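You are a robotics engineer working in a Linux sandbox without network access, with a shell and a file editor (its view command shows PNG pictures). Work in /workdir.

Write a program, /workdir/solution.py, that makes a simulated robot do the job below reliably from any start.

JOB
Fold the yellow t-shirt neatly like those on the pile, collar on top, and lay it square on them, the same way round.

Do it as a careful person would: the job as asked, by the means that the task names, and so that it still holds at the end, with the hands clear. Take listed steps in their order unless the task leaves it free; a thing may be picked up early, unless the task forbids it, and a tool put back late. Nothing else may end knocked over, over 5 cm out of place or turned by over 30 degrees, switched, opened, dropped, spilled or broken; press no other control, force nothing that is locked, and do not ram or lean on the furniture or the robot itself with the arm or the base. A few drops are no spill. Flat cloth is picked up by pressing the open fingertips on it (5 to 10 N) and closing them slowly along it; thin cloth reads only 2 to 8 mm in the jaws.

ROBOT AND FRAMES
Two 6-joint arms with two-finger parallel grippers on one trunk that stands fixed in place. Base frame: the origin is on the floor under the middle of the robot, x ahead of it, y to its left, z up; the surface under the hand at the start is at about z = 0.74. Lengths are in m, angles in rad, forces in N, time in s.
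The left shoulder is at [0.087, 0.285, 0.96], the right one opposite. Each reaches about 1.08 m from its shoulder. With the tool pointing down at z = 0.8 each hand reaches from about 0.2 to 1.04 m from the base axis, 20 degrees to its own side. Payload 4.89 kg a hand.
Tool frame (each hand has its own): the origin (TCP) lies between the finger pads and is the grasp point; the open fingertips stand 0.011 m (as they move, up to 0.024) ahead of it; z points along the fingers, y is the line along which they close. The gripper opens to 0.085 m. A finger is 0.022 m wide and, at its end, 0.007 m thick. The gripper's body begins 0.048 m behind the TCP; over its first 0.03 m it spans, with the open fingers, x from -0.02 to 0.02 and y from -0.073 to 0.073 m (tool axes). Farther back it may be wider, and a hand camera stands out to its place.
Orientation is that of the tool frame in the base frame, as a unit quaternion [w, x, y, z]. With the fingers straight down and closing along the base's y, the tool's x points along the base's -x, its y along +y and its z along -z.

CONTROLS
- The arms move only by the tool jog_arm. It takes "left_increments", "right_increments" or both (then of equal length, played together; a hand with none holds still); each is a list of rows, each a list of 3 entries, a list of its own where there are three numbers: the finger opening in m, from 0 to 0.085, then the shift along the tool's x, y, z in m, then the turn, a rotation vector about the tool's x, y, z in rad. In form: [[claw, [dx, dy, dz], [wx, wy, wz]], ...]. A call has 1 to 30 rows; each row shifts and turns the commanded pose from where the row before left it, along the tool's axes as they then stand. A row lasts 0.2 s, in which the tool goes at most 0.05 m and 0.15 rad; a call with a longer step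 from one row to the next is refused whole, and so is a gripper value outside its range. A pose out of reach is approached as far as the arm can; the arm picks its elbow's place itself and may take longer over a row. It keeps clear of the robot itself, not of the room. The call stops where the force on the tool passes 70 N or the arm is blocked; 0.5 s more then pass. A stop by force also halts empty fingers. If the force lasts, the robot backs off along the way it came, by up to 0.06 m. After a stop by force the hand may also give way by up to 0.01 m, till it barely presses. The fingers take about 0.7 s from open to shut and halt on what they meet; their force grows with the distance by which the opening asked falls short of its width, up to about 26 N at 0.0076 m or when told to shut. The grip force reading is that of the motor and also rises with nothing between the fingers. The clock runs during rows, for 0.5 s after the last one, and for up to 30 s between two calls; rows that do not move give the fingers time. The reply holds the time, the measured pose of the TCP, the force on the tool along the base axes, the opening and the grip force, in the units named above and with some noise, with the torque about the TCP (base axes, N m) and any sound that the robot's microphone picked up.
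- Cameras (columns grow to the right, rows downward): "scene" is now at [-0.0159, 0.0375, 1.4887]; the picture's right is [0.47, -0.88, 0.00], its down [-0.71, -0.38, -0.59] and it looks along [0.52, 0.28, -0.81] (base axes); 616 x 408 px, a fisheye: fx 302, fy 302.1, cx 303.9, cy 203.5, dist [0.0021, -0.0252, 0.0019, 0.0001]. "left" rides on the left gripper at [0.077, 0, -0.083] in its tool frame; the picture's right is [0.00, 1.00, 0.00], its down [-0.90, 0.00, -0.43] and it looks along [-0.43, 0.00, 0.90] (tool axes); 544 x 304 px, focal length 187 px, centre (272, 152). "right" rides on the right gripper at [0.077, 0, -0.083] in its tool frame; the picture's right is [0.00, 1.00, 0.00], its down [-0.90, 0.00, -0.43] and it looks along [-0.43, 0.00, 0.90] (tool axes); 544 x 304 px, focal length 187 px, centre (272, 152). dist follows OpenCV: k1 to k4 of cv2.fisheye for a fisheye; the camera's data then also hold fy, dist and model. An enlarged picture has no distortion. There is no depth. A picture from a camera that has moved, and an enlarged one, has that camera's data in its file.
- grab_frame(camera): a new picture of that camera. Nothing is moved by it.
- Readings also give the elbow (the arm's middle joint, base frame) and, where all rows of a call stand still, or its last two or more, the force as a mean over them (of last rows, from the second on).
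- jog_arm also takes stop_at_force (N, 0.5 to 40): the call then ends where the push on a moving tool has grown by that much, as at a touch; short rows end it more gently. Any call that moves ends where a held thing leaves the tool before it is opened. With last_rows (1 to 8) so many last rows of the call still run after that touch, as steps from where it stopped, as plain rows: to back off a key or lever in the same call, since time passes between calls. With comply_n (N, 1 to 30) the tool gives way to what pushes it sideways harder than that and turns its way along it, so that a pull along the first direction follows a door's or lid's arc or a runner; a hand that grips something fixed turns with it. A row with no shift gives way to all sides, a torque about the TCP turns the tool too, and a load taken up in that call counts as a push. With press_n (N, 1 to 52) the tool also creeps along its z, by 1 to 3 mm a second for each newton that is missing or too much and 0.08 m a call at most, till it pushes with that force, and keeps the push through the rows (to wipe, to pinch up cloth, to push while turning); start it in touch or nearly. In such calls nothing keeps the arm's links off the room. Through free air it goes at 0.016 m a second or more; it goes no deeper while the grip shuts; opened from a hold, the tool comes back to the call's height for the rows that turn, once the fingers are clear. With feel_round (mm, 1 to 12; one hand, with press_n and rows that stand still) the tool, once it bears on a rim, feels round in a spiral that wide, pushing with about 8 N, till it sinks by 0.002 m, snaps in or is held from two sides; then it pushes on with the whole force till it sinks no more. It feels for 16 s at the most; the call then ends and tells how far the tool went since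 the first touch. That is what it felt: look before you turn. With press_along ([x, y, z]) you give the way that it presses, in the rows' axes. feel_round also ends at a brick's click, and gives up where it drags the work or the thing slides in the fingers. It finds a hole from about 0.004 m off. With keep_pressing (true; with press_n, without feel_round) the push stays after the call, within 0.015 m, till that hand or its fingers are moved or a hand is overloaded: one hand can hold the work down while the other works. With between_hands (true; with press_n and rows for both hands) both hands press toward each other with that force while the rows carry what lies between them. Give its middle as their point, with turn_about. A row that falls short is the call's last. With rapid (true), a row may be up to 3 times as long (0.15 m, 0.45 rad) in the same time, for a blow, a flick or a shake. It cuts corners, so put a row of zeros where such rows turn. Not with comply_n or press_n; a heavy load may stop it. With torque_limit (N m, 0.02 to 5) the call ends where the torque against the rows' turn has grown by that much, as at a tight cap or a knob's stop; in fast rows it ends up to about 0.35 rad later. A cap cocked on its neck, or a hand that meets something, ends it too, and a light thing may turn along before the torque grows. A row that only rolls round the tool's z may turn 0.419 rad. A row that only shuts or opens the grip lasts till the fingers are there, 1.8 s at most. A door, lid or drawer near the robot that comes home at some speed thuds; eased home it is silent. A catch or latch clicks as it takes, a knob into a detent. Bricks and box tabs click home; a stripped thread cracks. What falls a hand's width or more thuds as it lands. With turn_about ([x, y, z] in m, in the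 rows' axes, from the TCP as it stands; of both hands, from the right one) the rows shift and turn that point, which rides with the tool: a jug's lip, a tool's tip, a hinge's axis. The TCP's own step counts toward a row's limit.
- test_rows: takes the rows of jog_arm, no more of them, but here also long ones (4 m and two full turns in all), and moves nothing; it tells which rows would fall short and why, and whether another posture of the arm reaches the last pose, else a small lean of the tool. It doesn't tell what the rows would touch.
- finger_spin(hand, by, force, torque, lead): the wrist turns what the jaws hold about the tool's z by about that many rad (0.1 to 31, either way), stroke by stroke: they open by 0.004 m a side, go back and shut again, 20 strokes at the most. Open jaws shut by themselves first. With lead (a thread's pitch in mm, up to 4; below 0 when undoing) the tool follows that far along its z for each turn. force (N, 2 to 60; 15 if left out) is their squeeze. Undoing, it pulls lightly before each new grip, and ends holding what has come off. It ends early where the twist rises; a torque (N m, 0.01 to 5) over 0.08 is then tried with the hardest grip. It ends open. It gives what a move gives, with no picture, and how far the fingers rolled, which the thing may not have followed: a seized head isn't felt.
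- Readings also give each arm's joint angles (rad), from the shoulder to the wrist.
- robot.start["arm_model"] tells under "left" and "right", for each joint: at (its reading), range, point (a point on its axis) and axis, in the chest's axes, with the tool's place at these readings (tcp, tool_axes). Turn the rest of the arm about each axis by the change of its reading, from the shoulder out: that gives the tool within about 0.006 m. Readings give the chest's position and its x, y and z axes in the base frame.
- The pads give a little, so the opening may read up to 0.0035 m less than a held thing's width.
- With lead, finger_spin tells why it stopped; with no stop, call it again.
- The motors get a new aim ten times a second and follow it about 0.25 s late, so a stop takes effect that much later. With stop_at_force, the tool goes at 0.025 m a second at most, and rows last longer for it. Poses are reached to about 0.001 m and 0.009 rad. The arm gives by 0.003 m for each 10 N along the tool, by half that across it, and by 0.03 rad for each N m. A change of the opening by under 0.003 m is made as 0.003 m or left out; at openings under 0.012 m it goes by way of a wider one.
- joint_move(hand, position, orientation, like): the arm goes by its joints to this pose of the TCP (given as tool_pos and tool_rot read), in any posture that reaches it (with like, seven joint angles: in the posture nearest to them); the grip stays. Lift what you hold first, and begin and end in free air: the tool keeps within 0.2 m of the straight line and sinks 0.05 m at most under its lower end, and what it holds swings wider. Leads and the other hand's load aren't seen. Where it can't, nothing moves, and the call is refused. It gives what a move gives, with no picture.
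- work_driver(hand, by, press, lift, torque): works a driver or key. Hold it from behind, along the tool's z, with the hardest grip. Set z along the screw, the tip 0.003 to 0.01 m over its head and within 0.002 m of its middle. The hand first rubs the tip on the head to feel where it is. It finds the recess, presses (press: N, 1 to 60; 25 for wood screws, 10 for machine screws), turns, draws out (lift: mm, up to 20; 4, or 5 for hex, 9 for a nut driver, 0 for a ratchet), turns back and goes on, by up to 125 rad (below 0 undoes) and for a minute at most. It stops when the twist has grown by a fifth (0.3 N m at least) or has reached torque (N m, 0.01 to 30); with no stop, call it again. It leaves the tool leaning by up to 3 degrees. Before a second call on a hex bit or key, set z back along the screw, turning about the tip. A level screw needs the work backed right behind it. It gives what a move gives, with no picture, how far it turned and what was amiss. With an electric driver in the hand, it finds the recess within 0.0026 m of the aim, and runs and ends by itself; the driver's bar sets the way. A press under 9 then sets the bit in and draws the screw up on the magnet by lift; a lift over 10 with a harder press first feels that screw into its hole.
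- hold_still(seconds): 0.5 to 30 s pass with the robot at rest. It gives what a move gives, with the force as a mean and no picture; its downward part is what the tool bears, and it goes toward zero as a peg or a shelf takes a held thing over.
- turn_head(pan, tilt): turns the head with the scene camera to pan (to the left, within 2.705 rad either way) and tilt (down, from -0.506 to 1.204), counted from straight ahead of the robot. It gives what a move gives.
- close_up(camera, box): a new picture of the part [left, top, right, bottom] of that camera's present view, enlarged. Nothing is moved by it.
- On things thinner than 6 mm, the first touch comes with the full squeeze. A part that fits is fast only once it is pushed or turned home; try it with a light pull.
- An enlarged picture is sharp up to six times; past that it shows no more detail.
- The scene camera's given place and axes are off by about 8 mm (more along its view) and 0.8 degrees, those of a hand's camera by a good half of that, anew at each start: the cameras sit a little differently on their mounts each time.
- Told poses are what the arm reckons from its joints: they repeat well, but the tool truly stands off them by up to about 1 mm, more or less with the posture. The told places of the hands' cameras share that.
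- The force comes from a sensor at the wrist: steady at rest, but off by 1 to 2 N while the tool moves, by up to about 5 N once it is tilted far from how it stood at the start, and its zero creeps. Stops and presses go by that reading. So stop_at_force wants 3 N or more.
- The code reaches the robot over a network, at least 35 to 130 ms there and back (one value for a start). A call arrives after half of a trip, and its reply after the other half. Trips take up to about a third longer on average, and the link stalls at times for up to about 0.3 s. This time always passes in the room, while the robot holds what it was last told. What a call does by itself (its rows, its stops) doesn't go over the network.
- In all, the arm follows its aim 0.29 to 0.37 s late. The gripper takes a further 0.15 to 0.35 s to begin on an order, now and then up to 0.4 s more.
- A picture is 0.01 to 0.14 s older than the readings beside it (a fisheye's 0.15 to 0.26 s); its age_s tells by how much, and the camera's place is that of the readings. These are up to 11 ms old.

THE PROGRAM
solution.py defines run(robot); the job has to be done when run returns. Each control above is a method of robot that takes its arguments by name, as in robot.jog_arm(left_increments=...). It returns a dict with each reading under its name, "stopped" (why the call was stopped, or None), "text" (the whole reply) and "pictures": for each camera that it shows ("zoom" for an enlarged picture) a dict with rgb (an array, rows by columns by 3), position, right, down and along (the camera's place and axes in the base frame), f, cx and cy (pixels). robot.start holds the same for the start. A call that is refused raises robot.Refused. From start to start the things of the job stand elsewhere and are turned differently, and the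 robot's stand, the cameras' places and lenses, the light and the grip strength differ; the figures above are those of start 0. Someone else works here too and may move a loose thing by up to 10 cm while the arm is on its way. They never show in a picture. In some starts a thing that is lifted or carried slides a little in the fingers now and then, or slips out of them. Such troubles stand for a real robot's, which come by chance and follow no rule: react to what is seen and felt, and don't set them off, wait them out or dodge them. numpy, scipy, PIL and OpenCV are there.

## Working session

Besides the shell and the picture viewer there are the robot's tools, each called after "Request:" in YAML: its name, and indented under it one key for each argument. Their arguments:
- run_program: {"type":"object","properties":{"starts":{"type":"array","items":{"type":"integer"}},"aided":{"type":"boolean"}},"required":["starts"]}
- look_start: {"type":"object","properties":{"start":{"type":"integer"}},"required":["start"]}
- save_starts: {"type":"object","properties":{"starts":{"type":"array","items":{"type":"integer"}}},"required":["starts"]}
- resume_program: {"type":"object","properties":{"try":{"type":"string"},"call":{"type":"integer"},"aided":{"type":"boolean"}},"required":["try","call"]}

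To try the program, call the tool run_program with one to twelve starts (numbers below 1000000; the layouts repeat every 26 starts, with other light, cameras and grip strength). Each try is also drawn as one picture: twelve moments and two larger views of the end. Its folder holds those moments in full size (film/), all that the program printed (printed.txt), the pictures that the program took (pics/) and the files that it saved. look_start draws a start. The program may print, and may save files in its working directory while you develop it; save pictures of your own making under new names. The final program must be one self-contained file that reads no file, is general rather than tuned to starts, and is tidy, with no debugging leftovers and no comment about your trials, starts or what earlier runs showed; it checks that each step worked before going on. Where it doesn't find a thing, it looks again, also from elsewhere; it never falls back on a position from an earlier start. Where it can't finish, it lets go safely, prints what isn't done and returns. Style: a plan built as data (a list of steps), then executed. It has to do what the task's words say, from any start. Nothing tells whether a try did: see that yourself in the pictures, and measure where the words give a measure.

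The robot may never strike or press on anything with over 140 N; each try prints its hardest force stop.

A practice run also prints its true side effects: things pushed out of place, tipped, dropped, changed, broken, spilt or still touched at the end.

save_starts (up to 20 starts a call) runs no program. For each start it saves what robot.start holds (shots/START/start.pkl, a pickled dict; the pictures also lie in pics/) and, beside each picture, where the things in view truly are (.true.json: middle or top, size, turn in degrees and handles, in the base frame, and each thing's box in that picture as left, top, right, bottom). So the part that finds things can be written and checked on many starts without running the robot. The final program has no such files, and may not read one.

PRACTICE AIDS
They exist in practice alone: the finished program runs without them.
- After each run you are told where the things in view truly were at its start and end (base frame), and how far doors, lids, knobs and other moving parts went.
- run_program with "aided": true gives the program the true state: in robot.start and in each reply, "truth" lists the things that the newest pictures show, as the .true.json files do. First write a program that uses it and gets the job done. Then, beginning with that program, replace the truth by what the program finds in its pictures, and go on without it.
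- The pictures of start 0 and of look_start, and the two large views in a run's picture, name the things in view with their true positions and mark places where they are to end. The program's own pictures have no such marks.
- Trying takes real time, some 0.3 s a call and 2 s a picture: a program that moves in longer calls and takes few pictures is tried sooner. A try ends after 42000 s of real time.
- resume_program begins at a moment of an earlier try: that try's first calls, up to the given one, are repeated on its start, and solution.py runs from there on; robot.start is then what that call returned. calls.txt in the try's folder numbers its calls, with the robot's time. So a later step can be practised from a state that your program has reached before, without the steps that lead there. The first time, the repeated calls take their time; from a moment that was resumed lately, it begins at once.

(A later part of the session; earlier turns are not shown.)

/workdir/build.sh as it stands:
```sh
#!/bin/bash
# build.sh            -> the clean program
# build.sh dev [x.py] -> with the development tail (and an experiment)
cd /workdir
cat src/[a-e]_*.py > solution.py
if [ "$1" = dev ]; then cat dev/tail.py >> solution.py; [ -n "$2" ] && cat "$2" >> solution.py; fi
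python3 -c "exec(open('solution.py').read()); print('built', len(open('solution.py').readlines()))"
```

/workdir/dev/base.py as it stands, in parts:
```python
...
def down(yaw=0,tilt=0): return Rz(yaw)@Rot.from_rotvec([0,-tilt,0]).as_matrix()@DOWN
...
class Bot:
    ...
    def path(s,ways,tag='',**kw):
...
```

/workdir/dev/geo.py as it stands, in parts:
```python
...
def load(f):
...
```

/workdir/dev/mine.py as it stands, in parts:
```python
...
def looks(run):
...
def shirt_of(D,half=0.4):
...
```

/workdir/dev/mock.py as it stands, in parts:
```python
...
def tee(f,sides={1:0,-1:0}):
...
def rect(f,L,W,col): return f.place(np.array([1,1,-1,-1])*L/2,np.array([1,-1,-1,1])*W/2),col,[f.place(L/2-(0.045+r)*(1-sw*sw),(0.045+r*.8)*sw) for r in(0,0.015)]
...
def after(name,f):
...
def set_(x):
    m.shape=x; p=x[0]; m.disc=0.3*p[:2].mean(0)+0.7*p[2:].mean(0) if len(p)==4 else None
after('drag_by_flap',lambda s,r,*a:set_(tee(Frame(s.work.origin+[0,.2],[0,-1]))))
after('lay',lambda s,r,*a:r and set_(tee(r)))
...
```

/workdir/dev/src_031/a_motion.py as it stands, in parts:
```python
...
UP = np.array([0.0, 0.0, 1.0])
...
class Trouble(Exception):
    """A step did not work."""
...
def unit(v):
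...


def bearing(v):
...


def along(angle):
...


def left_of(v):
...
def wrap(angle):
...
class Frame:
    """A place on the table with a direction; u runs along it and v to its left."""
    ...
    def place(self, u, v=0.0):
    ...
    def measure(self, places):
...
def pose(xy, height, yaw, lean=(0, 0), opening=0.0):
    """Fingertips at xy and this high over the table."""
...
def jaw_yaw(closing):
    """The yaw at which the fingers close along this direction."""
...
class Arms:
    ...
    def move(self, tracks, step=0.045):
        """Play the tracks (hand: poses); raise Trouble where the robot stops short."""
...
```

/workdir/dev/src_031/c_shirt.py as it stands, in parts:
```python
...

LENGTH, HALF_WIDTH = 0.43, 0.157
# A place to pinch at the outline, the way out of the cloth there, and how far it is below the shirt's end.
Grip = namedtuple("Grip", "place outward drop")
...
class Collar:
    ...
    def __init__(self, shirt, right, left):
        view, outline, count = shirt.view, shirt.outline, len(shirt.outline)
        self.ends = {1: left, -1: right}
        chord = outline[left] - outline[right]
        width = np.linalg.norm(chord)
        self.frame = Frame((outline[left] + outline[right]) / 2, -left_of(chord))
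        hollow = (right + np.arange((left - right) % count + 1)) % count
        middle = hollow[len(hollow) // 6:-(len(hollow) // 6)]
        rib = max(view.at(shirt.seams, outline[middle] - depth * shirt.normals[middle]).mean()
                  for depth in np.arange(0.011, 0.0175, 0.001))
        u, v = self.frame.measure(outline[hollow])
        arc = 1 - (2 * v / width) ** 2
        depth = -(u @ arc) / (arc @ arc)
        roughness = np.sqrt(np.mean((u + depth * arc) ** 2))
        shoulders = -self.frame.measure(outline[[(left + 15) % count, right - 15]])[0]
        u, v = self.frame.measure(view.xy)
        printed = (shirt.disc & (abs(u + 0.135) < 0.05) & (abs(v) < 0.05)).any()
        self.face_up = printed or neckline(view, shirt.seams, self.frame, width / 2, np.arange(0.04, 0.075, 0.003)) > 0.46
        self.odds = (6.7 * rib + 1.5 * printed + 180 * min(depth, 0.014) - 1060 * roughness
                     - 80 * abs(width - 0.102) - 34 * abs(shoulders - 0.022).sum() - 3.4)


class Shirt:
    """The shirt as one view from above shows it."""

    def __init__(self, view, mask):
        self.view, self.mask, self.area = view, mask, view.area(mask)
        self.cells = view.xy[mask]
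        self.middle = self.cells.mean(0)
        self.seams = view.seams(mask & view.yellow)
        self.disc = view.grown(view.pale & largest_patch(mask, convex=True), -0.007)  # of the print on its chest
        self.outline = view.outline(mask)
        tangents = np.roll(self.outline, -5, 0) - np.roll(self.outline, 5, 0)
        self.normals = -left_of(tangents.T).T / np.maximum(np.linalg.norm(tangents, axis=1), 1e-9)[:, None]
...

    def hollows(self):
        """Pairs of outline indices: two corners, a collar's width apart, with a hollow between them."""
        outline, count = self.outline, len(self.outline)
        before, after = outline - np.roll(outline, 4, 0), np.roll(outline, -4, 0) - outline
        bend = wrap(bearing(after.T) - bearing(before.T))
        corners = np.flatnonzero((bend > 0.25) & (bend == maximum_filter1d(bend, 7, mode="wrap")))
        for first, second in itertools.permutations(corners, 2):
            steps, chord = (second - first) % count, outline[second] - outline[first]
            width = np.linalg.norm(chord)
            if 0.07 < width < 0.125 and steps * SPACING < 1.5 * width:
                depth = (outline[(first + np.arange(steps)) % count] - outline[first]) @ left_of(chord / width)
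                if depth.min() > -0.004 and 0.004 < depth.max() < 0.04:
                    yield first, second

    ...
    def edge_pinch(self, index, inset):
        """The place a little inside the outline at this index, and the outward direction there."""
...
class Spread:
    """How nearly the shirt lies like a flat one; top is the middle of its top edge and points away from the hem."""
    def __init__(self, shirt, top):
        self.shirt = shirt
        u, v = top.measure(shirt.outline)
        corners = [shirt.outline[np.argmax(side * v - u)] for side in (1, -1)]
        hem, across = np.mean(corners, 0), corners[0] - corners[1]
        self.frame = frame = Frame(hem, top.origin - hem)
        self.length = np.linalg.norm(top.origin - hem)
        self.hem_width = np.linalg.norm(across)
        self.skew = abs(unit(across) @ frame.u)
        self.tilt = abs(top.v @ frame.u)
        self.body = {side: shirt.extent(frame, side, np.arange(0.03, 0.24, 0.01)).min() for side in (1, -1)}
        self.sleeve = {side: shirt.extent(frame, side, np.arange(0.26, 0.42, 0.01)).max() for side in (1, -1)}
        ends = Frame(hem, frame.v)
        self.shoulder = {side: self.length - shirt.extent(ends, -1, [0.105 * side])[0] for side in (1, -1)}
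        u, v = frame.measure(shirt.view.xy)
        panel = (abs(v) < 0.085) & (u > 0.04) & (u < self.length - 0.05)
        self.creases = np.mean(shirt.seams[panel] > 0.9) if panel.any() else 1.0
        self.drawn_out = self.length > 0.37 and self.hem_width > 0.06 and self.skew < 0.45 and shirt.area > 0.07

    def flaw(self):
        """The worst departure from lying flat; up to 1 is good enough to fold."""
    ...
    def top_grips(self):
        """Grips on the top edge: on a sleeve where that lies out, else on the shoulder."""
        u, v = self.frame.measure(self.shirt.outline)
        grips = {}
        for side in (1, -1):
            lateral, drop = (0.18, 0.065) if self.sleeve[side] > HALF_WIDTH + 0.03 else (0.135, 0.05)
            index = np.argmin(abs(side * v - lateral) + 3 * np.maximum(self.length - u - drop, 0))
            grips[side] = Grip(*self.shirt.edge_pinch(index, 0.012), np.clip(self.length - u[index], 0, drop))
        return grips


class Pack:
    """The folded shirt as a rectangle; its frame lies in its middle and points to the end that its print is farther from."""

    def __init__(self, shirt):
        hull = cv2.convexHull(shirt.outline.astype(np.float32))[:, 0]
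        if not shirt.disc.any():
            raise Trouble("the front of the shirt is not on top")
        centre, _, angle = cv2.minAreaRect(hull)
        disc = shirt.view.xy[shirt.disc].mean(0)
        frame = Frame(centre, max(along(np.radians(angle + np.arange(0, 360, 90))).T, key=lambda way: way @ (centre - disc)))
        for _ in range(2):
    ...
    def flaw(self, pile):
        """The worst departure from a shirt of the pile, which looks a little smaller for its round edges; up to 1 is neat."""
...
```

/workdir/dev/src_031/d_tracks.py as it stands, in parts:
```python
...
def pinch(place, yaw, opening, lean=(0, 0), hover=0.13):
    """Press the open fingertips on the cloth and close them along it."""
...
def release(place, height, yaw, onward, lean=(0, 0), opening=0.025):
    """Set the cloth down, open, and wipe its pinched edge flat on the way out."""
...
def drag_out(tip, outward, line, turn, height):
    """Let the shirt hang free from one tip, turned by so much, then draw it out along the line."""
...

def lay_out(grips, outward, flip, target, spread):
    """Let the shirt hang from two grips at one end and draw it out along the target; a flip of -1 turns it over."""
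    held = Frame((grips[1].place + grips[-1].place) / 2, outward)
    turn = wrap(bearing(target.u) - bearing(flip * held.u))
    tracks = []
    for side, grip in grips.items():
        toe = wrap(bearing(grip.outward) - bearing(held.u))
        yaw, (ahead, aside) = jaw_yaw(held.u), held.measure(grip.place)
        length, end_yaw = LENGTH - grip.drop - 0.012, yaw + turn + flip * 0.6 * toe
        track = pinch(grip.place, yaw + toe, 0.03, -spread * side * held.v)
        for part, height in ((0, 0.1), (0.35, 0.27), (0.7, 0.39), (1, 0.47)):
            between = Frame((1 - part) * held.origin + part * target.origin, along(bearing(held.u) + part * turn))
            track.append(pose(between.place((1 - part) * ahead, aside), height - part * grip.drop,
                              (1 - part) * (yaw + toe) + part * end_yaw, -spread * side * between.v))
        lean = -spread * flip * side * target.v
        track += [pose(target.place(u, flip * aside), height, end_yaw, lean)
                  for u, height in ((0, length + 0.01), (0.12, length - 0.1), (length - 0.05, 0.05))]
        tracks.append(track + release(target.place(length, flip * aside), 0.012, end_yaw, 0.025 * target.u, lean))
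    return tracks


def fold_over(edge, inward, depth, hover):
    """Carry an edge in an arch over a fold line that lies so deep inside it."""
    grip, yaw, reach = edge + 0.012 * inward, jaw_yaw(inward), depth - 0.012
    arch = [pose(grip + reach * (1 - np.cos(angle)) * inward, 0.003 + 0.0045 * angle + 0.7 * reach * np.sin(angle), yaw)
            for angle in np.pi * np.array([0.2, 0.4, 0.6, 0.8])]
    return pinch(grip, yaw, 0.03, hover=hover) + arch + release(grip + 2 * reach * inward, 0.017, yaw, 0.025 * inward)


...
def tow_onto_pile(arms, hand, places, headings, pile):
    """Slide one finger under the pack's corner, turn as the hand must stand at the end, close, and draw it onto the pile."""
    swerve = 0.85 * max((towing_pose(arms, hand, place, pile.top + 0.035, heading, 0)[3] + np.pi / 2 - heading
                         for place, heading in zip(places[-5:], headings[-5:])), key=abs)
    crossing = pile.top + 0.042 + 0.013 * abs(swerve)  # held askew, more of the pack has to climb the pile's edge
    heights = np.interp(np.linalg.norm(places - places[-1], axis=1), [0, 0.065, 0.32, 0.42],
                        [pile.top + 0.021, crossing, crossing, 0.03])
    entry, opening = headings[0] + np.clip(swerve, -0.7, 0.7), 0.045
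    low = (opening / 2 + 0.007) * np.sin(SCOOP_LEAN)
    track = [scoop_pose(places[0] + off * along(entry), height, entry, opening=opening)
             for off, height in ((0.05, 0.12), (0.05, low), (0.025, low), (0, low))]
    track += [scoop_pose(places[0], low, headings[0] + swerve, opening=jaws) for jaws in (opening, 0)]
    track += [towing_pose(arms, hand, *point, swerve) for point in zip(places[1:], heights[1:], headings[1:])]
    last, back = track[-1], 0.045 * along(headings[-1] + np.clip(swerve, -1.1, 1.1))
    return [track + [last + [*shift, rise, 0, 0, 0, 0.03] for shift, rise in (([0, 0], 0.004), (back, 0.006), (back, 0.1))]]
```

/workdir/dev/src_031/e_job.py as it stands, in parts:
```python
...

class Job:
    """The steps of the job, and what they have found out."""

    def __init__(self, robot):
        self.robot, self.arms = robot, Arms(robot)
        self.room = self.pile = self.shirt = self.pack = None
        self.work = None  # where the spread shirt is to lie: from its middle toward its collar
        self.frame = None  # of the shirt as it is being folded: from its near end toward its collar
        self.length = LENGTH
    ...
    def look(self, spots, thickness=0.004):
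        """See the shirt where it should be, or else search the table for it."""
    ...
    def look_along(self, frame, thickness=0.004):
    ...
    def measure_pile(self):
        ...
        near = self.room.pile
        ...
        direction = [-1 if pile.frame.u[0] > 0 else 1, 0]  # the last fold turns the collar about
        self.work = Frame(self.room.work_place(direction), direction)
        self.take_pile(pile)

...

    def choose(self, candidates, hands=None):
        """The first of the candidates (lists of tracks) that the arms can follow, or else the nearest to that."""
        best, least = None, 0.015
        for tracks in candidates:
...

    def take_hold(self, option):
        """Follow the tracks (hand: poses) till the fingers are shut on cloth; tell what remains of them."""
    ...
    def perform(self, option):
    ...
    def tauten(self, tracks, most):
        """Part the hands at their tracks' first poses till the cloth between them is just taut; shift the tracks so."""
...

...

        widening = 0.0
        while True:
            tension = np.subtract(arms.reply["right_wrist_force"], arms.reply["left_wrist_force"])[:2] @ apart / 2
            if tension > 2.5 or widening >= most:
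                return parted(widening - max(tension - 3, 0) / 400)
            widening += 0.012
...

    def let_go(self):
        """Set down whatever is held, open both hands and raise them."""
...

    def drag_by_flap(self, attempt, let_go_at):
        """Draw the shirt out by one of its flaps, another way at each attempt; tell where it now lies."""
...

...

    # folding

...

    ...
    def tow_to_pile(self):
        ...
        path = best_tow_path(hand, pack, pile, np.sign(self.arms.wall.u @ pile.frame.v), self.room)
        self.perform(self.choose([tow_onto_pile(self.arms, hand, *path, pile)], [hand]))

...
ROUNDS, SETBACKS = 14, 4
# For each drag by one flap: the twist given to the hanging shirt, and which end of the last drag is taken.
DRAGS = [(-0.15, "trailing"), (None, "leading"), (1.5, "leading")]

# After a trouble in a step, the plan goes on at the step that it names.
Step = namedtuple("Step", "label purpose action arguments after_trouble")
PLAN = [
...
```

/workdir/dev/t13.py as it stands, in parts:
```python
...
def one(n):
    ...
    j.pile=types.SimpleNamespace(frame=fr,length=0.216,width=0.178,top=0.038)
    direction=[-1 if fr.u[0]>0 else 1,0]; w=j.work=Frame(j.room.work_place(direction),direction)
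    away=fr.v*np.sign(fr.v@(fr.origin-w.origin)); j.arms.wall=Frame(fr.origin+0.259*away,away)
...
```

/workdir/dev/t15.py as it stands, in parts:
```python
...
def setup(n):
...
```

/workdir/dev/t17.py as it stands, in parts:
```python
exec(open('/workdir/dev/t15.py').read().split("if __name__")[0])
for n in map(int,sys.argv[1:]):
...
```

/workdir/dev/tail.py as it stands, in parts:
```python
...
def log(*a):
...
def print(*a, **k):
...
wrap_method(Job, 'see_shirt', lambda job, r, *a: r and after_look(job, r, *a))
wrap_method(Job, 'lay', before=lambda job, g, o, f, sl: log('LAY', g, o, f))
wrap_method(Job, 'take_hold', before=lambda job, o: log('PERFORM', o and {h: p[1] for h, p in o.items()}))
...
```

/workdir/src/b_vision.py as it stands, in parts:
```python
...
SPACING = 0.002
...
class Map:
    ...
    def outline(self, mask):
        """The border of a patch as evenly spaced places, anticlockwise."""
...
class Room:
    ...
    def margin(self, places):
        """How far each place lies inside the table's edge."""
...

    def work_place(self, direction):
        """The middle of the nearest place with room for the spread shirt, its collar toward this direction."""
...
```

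View /workdir/dev/v.png

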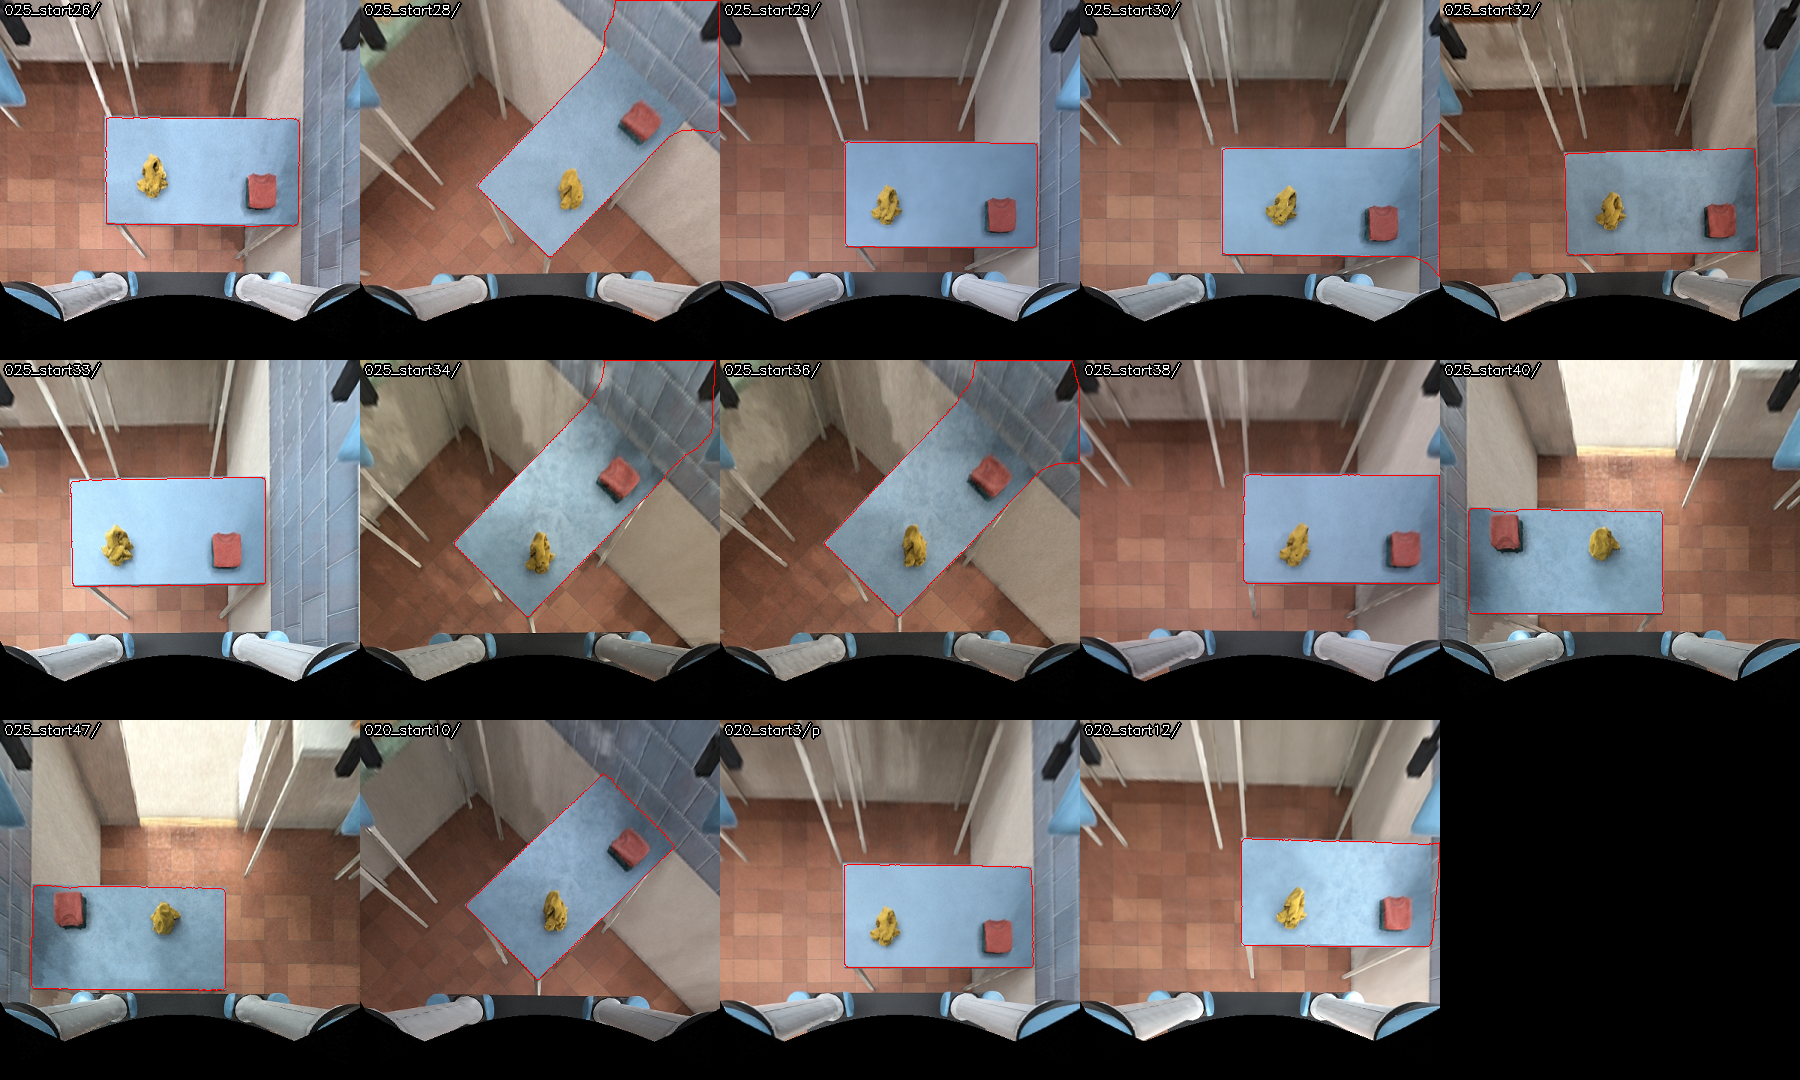

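```bash
cd /workdir; python3 - <<'E'
import sys; sys.path.insert(0,'/workdir/dev'); from ed import *
between(B,"    def work_place(self",None,'''    def place_for(self, shape, direction):
        """The nearest place with room for a shape (its corners on one side) that points in this direction."""
        corners = Frame([0, 0], direction).place(*np.transpose([(u, side * v) for u, v in shape for side in (1, -1)]))
        middles = np.dstack(np.meshgrid(np.arange(0.58, 0.9, 0.01), np.arange(-0.3, 0.3, 0.01))).reshape(-1, 2)
        rim = middles[:, None] + corners
        room = np.minimum(self.margin(rim), np.linalg.norm(rim - self.pile, axis=-1) - 0.19).min(1)
        middle = middles[np.argmin(20 * np.maximum(0.035 - room, 0) + middles[:, 0] + 0.3 * abs(middles[:, 1]))]
        return Frame(middle, direction)
''')
sub(C,'''LENGTH, HALF_WIDTH = 0.43, 0.157
''','''LENGTH, HALF_WIDTH, SPAN = 0.43, 0.157, 0.54
FLAT_SHAPE = [(-0.215, 0.16), (0.09, 0.2), (0.22, 0.12)]
WIDE_SHAPE = [(-0.16, 0.17), (0.17, 0.26)]
''')
sub(C,'''        self.ends = {1: left, -1: right}
''','''        self.shirt, self.ends = shirt, {1: left, -1: right}
''')
sub(C,'''- 34 * abs(shoulders - 0.022).sum() - 3.4)
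''','''- 34 * abs(shoulders - 0.022).sum() - 3.4)

    def shoulder_grips(self):
        """Grips on either side, as far out as the outline runs on like a shoulder."""
        grips = []
        for side, end in self.ends.items():
            runs = np.arange(0.03, 0.101, SPACING)
            indices = (end + side * np.round(runs / SPACING).astype(int)) % len(self.shirt.outline)
            u, v = self.frame.measure(self.shirt.outline[indices])
            astray = (abs(u + 0.011 + 0.38 * runs) > 0.01 + 0.15 * runs) | (side * v < 0.04 + 0.6 * runs)
            best = max(np.argmax(np.append(astray, True)) - 7, 0)
            grips.append(Grip(*self.shirt.edge_pinch(indices[best], 0.012), runs[best] / 2))
        return grips
''')
sub(C,'''    def hollows(self):''','''    def ends(self, axis):
        """The two places of the outline that lie farthest apart, above all along this axis."""
        places = self.outline[::2]
        apart = places[:, None] - places
        spans = np.linalg.norm(apart, axis=2) + 0.5 * abs(apart @ axis)
        return places[list(np.unravel_index(np.argmax(spans), spans.shape))]

    def hollows(self):''')
sub(C,'''        corners = [shirt.outline[np.argmax(side * v - u)] for side in (1, -1)]
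''','''        self.corners = corners = [shirt.outline[np.argmax(side * v - u)] for side in (1, -1)]
''')
sub(C,'''self.skew < 0.45 and shirt.area > 0.07
''','''self.skew < 0.45 and shirt.area > 0.07
        self.hem_free = self.length > 0.31 and 0.22 < self.hem_width < 0.35 and self.skew < 0.25 and shirt.area > 0.1
''')
between(C,"        grips = {}\n        for side in (1, -1):\n            lateral","\n\nclass Pack",'''        grips = []
        for side in (1, -1):
            lateral, drop = (0.18, 0.065) if self.sleeve[side] > HALF_WIDTH + 0.03 else (0.135, 0.05)
            index = np.argmin(abs(side * v - lateral) + 3 * np.maximum(self.length - u - drop, 0))
            grips.append(Grip(*self.shirt.edge_pinch(index, 0.012), np.clip(self.length - u[index], 0, drop)))
        return grips

    def hem_grips(self):
        """Grips on the hem, a finger's width from its corners."""
        places = [corner - side * 0.02 * self.frame.v for corner, side in zip(self.corners, (1, -1))]
        nearest = [self.shirt.outline[np.argmin(np.linalg.norm(self.shirt.outline - place, axis=1))] for place in places]
        return [Grip(place + 0.012 * self.frame.u, -self.frame.u, -0.02) for place in nearest]
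''')
between(D,"def lay_out(","def fold_over",'''def lay_out(grips, outward, flip, target, spread, opening):
    """Let the shirt hang from two grips at one edge and draw it out along the target; a flip of -1 turns it over."""
    held = Frame((grips[0].place + grips[1].place) / 2, outward)
    turn = wrap(bearing(target.u) - bearing(flip * held.u))
    tracks = []
    for grip in grips:
        toe = wrap(bearing(grip.outward) - bearing(held.u))
        yaw, (ahead, aside) = jaw_yaw(held.u), held.measure(grip.place)
        length, end_yaw, tilt = LENGTH - grip.drop - 0.012, yaw + turn + flip * 0.6 * toe, -spread * np.sign(aside)
        track = pinch(grip.place, yaw + toe, opening, tilt * held.v)
        for part, height in ((0, 0.1), (0.35, 0.27), (0.7, 0.39), (1, 0.47)):
            between = Frame((1 - part) * held.origin + part * target.origin, along(bearing(held.u) + part * turn))
            track.append(pose(between.place((1 - part) * ahead, aside), height - part * grip.drop,
                              (1 - part) * (yaw + toe) + part * end_yaw, tilt * between.v))
        lean = tilt * flip * target.v
        track += [pose(target.place(u, flip * aside), height, end_yaw, lean)
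                  for u, height in ((0, length + 0.01), (0.12, length - 0.1), (length - 0.05, 0.05))]
        tracks.append(track + release(target.place(length, flip * aside), 0.012, end_yaw, 0.025 * target.u, lean))
    return tracks


''')
sub(E,"self.work = Frame(self.room.work_place(direction), direction)","self.work = self.room.place_for(FLAT_SHAPE, direction)")
sub(E,'''        while True:
            tension''','''        while True:
            if min(arms.width.values()) < 0.001:
                raise Trouble("the cloth slipped out of the fingers")
            tension''')
between(E,"    def drag_by_flap","    # folding",'''    def drag_by_flap(self):
        """Let the shirt hang by one of its flaps, and draw it out in a line."""
        line = Frame(self.work.origin - [np.clip(self.work.origin[0] - 0.48, 0.17, 0.22), 0.03], [1, 0])
        flaps = self.shirt.flaps()[:4]
        turns = [wrap(bearing(line.u) - bearing(outward)) for _, outward in flaps]
        self.perform(self.choose(drag_out(tip, outward, line, turn, height)
                                 for (tip, outward), least_turn in zip(flaps, turns) for height in (0.57, 0.52, 0.47)
                                 for turn in (least_turn, least_turn - 2 * np.pi * np.sign(least_turn))))
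        return Outcome(line, line.u, None)

    def lay(self, grips, outward, ways, slack, opening=0.03):
        """Draw the shirt out by two grips in the first of the ways (target and flip) that the arms can; tell the target."""
        spreads = (0.2, 0.35) if np.linalg.norm(grips[0].place - grips[1].place) < 0.19 else (0, 0.2)
        for target, flip in ways:
            option = self.choose(lay_out(grips, outward, flip, target, spread, opening) for spread in spreads)
            if option:
                tracks = self.take_hold(option)
                self.arms.move({hand: poses[:4] for hand, poses in tracks.items()})
                tracks = self.tauten({hand: poses[3:] for hand, poses in tracks.items()}, slack)
                self.arms.move({hand: poses[1:] for hand, poses in tracks.items()})
                return target
        return None

    def face_down_ways(self, heading, face_up):
        """Ways to lay the shirt face down at the work place, ever farther off this heading."""
        for swerve in (0, 0.5, -0.5, 1.0, -1.0, 1.5, -1.5, 1.9, -1.9):
            direction = along(bearing(heading) + swerve)
            yield Frame(self.work.origin - LENGTH / 2 * direction, direction), -1 if face_up else 1

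    def lay_by_top(self, grips, outward, face_up):
        line = self.lay(grips, outward, self.face_down_ways(self.work.u, face_up), 0.07)
        return line and Outcome(line, line.u, Frame(line.place(LENGTH), line.u))

    def lay_by_hem(self, spread):
        ways = self.face_down_ways(-self.work.u, self.shirt.disc.any())
        line = self.lay(spread.hem_grips(), -spread.frame.u, ways, 2 * HALF_WIDTH + 0.01 - spread.hem_width)
        return line and Outcome(line, line.u, Frame(line.place(0.02), -line.u))

    def lay_by_ends(self, ends):
        """Stretch the shirt between its two ends and draw it out sideways, so that its top edge comes free."""
        across = unit(ends[0] - ends[1])
        outward = left_of(across)
        grips = [Grip(end - side * 0.011 * across, outward, 0.085) for end, side in zip(ends, (1, -1))]
        places = (self.room.place_for(WIDE_SHAPE, along(side * angle))
                  for angle in (1.57, 1.2, 1.94, 0.8, 2.34, 0.4, 2.74, 0) for side in (1, -1))
        ways = ((Frame(place.place(-0.165), place.u), 1 if place.u @ outward > 0 else -1) for place in places)
        line = self.lay(grips, outward, ways, SPAN + 0.03 - np.linalg.norm(ends[0] - ends[1]), 0.04)
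        return line and Outcome(line, line.v, Frame(line.place(0.39), line.u))

    def fit_to_fold(self, spread, lays):
        """Whether the shirt lies well enough; the more lays it has had, the less is asked."""
        in_place = spread.frame.u @ self.work.u > 0.95 and np.linalg.norm(self.shirt.middle - self.work.origin) < 0.09
        sleeves_out = min(spread.sleeve.values()) > HALF_WIDTH + 0.07 - 0.025 * lays
        return in_place and sleeves_out and not self.shirt.disc.any() and spread.flaw() < 0.7 + 0.15 * lays

    def spreading_moves(self, collar, spread, axis, made):
        """The moves (name, method, arguments) that suit the shirt as it lies, the best first, after those just made."""
        shirt, last, lays = self.shirt, made[-1] if made else None, streak(made, "shoulders")
        ends = shirt.ends(axis)
        if len(made) < 10 and not any(map(self.near_pile, shirt.outline[::10])):
            by_shoulders = spread and ("shoulders", self.lay_by_top, spread.top_grips(), spread.frame.u, shirt.disc.any())
            if collar and spread.drawn_out and lays < 3:
                yield by_shoulders
            if collar and not spread.drawn_out and last != "flap" and streak(made, "neck") < 2:
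                yield "neck", self.lay_by_top, collar.shoulder_grips(), collar.frame.u, collar.face_up
            if spread and spread.hem_free and last != "hem":
                yield "hem", self.lay_by_hem, spread
            if spread and spread.drawn_out and lays < 2:
                yield by_shoulders
            if last and np.linalg.norm(ends[0] - ends[1]) > 0.42 and streak(made, "ends") < 2:
                yield "ends", self.lay_by_ends, ends
        yield "flap", self.drag_by_flap

    def spread_out(self):
        """Draw the shirt out by whatever lies free of it, till it lies flat and face down."""
        outcome, made = None, []
        for attempt in range(ROUNDS):
            if outcome:
                self.look_along(outcome.line)
            else:
                self.look([self.room.shirt] if self.shirt is None else None)
            top = outcome and outcome.top
            collar = self.shirt.collar(top.origin if top and made[-1] != "ends" else None)
            top = collar.frame if collar else top
            spread = top and Spread(self.shirt, top)
            if collar and self.fit_to_fold(spread, min(made.count("shoulders"), 3)):
                self.frame, self.length = spread.frame, spread.length
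                return
            try:
                for name, method, *arguments in self.spreading_moves(collar, spread, outcome.axis if outcome else UP[:2], made):
                    result = method(*arguments)
                    if result:
                        outcome, made = result, [name] if name == "flap" else made + [name]
                        break
            except Trouble as trouble:
                print(f"While spreading the shirt: {trouble}.")
                self.let_go()
                if not isinstance(trouble, Missed):
                    outcome, made = None, []
        raise Trouble("the shirt would not lie flat")

''')
sub(E,'''class Job:
''','''# What a spreading move leaves: the line along which it drew the shirt, the shirt's longest axis, and its top edge if known.
Outcome = namedtuple("Outcome", "line axis top")


def streak(names, name):
    """How many times in a row the list ends with this name."""
    return len(list(itertools.takewhile(name.__eq__, reversed(names))))


class Job:
''')
between(E,"# For each drag by one flap","\n# After a trouble","")
sub('/workdir/dev/t15.py',"Frame(j.room.work_place(direction),direction)","j.room.place_for(FLAT_SHAPE,direction)")
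sub('/workdir/dev/tail.py',"before=lambda job, g, o, f, sl: log('LAY', g, o, f))","lambda job, r, *a: log('LAID', r and (r.origin, r.u)), lambda job, g, o, *a: log('LAY', sys._getframe(2).f_code.co_name, g, o))")
E
cat dev/t13.py | head -20
cat > dev/t18.py <<'E'
"""ends lay feasibility on the looks after a drag"""
exec(open('/workdir/dev/t15.py').read().split("if __name__")[0])
__name__='x'; exec(open('/workdir/dev/mine.py').read().split("exec(open('/workdir/dev/lib.py').read())")[1])
import time
ims=[]
for run in sorted(glob.glob('runs/025_*')):
    n=int(run.split('start')[1]); j,tg=setup(n%26); L=looks(run)[3]; D=pickle.load(open(L['file'],'rb')); j.shirt=shirt_of(D)
    ends=j.shirt.ends(np.array([1.,0])); got=[]
    def th(o): got.append(o); raise KeyError
    j.take_hold=th; t=time.time()
    try: j.lay_by_ends(ends); print(n,'none')
    except KeyError:
        o=got[0]; print(n,'span %.3f'%np.linalg.norm(ends[0]-ends[1]),'%.1fs'%(time.time()-t),*[(h,p[3][:6],p[7][:2],p[-4][:6]) for h,p in o.items()])
E
python3 dev/t18.py
```

```text
"""offline: can the arms do every move in every layout?"""
exec(open('/workdir/dev/lib.py').read())
import pickle,time,types
from multiprocessing import Pool
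LAY=pickle.load(open('dev/layouts.pkl','rb'))
class R:
    start={h+k:v for h in SIDE for k,v in (('_tool_pos',np.array([0.5,0.3*SIDE[h],1.0])),('_tool_rot',[0,0,1,0]),('_grip_width',0.085))}
    Refused=KeyError
def room_of(n):
    for run in sorted(glob.glob('runs/02*')+glob.glob('runs/01[789]*'))[::-1]:
        if int(run.split('start')[1])%26==n:
            fs=sorted(glob.glob(run+'/pics/*scene*.png'))
            if len(fs)>1: return Room([load(fs[1])])
def one(n):
    j=Job(R()); j.room=room_of(n); c,u=LAY[n][:2]; fr=Frame(c,u)
    j.pile=types.SimpleNamespace(frame=fr,length=0.216,width=0.178,top=0.038)
    direction=[-1 if fr.u[0]>0 else 1,0]; w=j.work=Frame(j.room.work_place(direction),direction)
    away=fr.v*np.sign(fr.v@(fr.origin-w.origin)); j.arms.wall=Frame(fr.origin+0.259*away,away)
    F=lambda *c:min(round(j.arms.assign(t)[1]*1000) for t in c); out=[]
    tg=Frame(w.place(-LENGTH/2),w.u); line=Frame(w.origin-[np.clip(w.origin[0]-0.48,0.17,0.22),0.03],[1,0])
26 span 0.500 2.3s ('right', array([ 0.961, -0.037,  0.744,  0.037,  0.258,  0.11 ]), array([ 0.826, -0.285]), array([ 1.058, -0.046,  0.752, -0.675,  0.712,  0.267])) ('left', array([ 0.484, -0.009,  0.74 , -0.059,  0.   ,  0.   ]), array([0.484, 0.048]), array([ 0.716,  0.287,  0.752, -0.771,  0.   ,  0.   ]))
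28 span 0.456 0.5s ('left', array([ 0.92 , -0.097,  0.745, -0.288,  0.343, -0.206]), array([0.927, 0.155]), array([ 0.927, -0.178,  0.752, -0.266,  0.56 , -0.386])) ('right', array([ 0.486, -0.087,  0.74 ,  3.12 ,  0.   ,  0.   ]), array([0.493, 0.155]), array([ 0.493, -0.178,  0.752,  3.142,  0.   ,  0.   ]))
29 span 0.448 0.7s ('right', array([ 0.868, -0.037,  0.74 , -0.105,  0.   ,  0.   ]), array([ 0.739, -0.231]), array([ 0.859,  0.079,  0.752, -0.371,  0.102,  0.064])) ('left', array([ 0.444,  0.008,  0.74 , -0.105,  0.   ,  0.   ]), array([ 0.342, -0.077]), array([ 0.462,  0.234,  0.752, -0.371,  0.   ,  0.   ]))
30 span 0.458 0.3s ('left', array([ 0.853, -0.038,  0.741, -0.103,  0.035, -0.02 ]), array([ 0.808, -0.165]), array([ 0.808,  0.168,  0.752, -0.001,  0.   ,  0.   ])) ('right', array([ 0.419,  0.007,  0.74 , -0.103,  0.   ,  0.   ]), array([ 0.372, -0.165]), array([ 0.372,  0.168,  0.752, -0.001,  0.   ,  0.   ]))
32 span 0.473 0.6s ('right', array([ 0.848, -0.033,  0.74 , -0.056,  0.   ,  0.   ]), array([ 0.73 , -0.235]), array([ 0.851,  0.075,  0.752, -0.371,  0.068,  0.042])) ('left', array([ 0.398, -0.008,  0.74 , -0.056,  0.   ,  0.   ]), array([ 0.31 , -0.072]), array([ 0.431,  0.238,  0.752, -0.371,  0.   ,  0.   ]))
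33 span 0.452 1.3s ('left', array([ 0.972,  0.098,  0.743,  0.027,  0.226, -0.08 ]), array([0.88 , 0.372]), array([ 1.001,  0.061,  0.752,  0.371,  0.374, -0.142])) ('right', array([0.542, 0.086, 0.74 , 0.027, 0.   , 0.   ]), array([0.48 , 0.216]), array([ 0.601, -0.094,  0.752,  0.371,  0.   ,  0.   ]))
34 span 0.453 0.3s ('right', array([0.918, 0.047, 0.744, 0.133, 0.246, 0.134]), array([ 0.925, -0.135]), array([0.926, 0.198, 0.752, 0.224, 0.619, 0.442])) ('left', array([ 0.49 ,  0.087,  0.74 , -3.233,  0.   ,  0.   ]), array([ 0.494, -0.135]), array([ 0.495,  0.198,  0.752, -3.142,  0.   ,  0.   ]))
36 span 0.440 0.3s ('right', array([ 0.921, -0.023,  0.742, -0.008,  0.145,  0.067]), array([ 0.929, -0.195]), array([ 0.929,  0.138,  0.752, -0.001,  0.438,  0.281])) ('left', array([ 0.503, -0.019,  0.74 , -3.15 ,  0.   ,  0.   ]), array([ 0.511, -0.195]), array([ 0.511,  0.138,  0.752, -3.142,  0.   ,  0.   ]))
38 span 0.460 1.0s ('right', array([ 0.979, -0.148,  0.743, -0.108,  0.192,  0.057]), array([ 0.904, -0.413]), array([ 1.025, -0.103,  0.752, -0.371,  0.418,  0.137])) ('left', array([ 0.544, -0.1  ,  0.74 , -0.108,  0.   ,  0.   ]), array([ 0.496, -0.255]), array([ 0.617,  0.056,  0.752, -0.371,  0.   ,  0.   ]))
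40 span 0.448 0.3s ('left', array([ 0.847, -0.028,  0.74 , -0.082,  0.   ,  0.   ]), array([ 0.813, -0.165]), array([ 0.813,  0.168,  0.752, -0.001,  0.   ,  0.   ])) ('right', array([ 0.422,  0.007,  0.74 , -0.082,  0.   ,  0.   ]), array([ 0.387, -0.165]), array([ 0.387,  0.168,  0.752, -0.001,  0.   ,  0.   ]))
45 span 0.457 0.9s ('right', array([0.924, 0.114, 0.746, 0.325, 0.374, 0.231]), array([ 0.833, -0.153]), array([0.954, 0.158, 0.752, 0.101, 0.638, 0.413])) ('left', array([ 0.493,  0.178,  0.74 , -0.147,  0.   ,  0.   ]), array([0.427, 0.005]), array([ 0.548,  0.315,  0.752, -0.371,  0.   ,  0.   ]))
47 span 0.451 0.3s ('left', array([ 0.854, -0.027,  0.74 , -0.112,  0.   ,  0.   ]), array([ 0.794, -0.165]), array([ 0.794,  0.168,  0.752, -0.001,  0.   ,  0.   ])) ('right', array([ 0.428,  0.021,  0.74 , -0.112,  0.   ,  0.   ]), array([ 0.366, -0.165]), array([ 0.366,  0.168,  0.752, -0.001,  0.   ,  0.   ]))
```

```bash
cd /workdir; python3 - <<'E'
import sys; sys.path.insert(0,'/workdir/dev'); from ed import *
sub(E,"def choose(self, candidates, hands=None):","def choose(self, candidates, hands=None, allowance=0.015):")
sub(E,"best, least = None, 0.015","best, least = None, allowance")
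sub(E,"*path, pile)], [hand]))","*path, pile)], [hand], 0.025))")
sub(D,"swerve = 0.85 * max","swerve = 0.9 * max")
sub('/workdir/dev/mock.py',"after('drag_by_flap',lambda s,r,*a:set_(tee(Frame(s.work.origin+[0,.2],[0,-1]))))","after('drag_by_flap',lambda s,r,*a:set_(rect(Frame(s.work.origin,[1,0]),.45,.12,Y)))")
E
cat > dev/e9.py <<'E'
ROUNDS, SETBACKS = 8, 0
E
python3 dev/mock.py 3 2>&1 | tail -32; ./build.sh dev dev/e9.py
```

```text
   pile t=3
drag_by_flap t=20
lay t=44
lay t=68
lay t=91
   spread t=96
fold_in t=104
   left t=104
   left? t=112
fold_in t=120
   right t=120
   right? t=124
   strip? t=124
   top t=132
   pile? t=136
   pack? t=140
   stack t=156
   stack? t=159
   clear t=162
Done: the folded shirt lies on the pile.
built 1411
```

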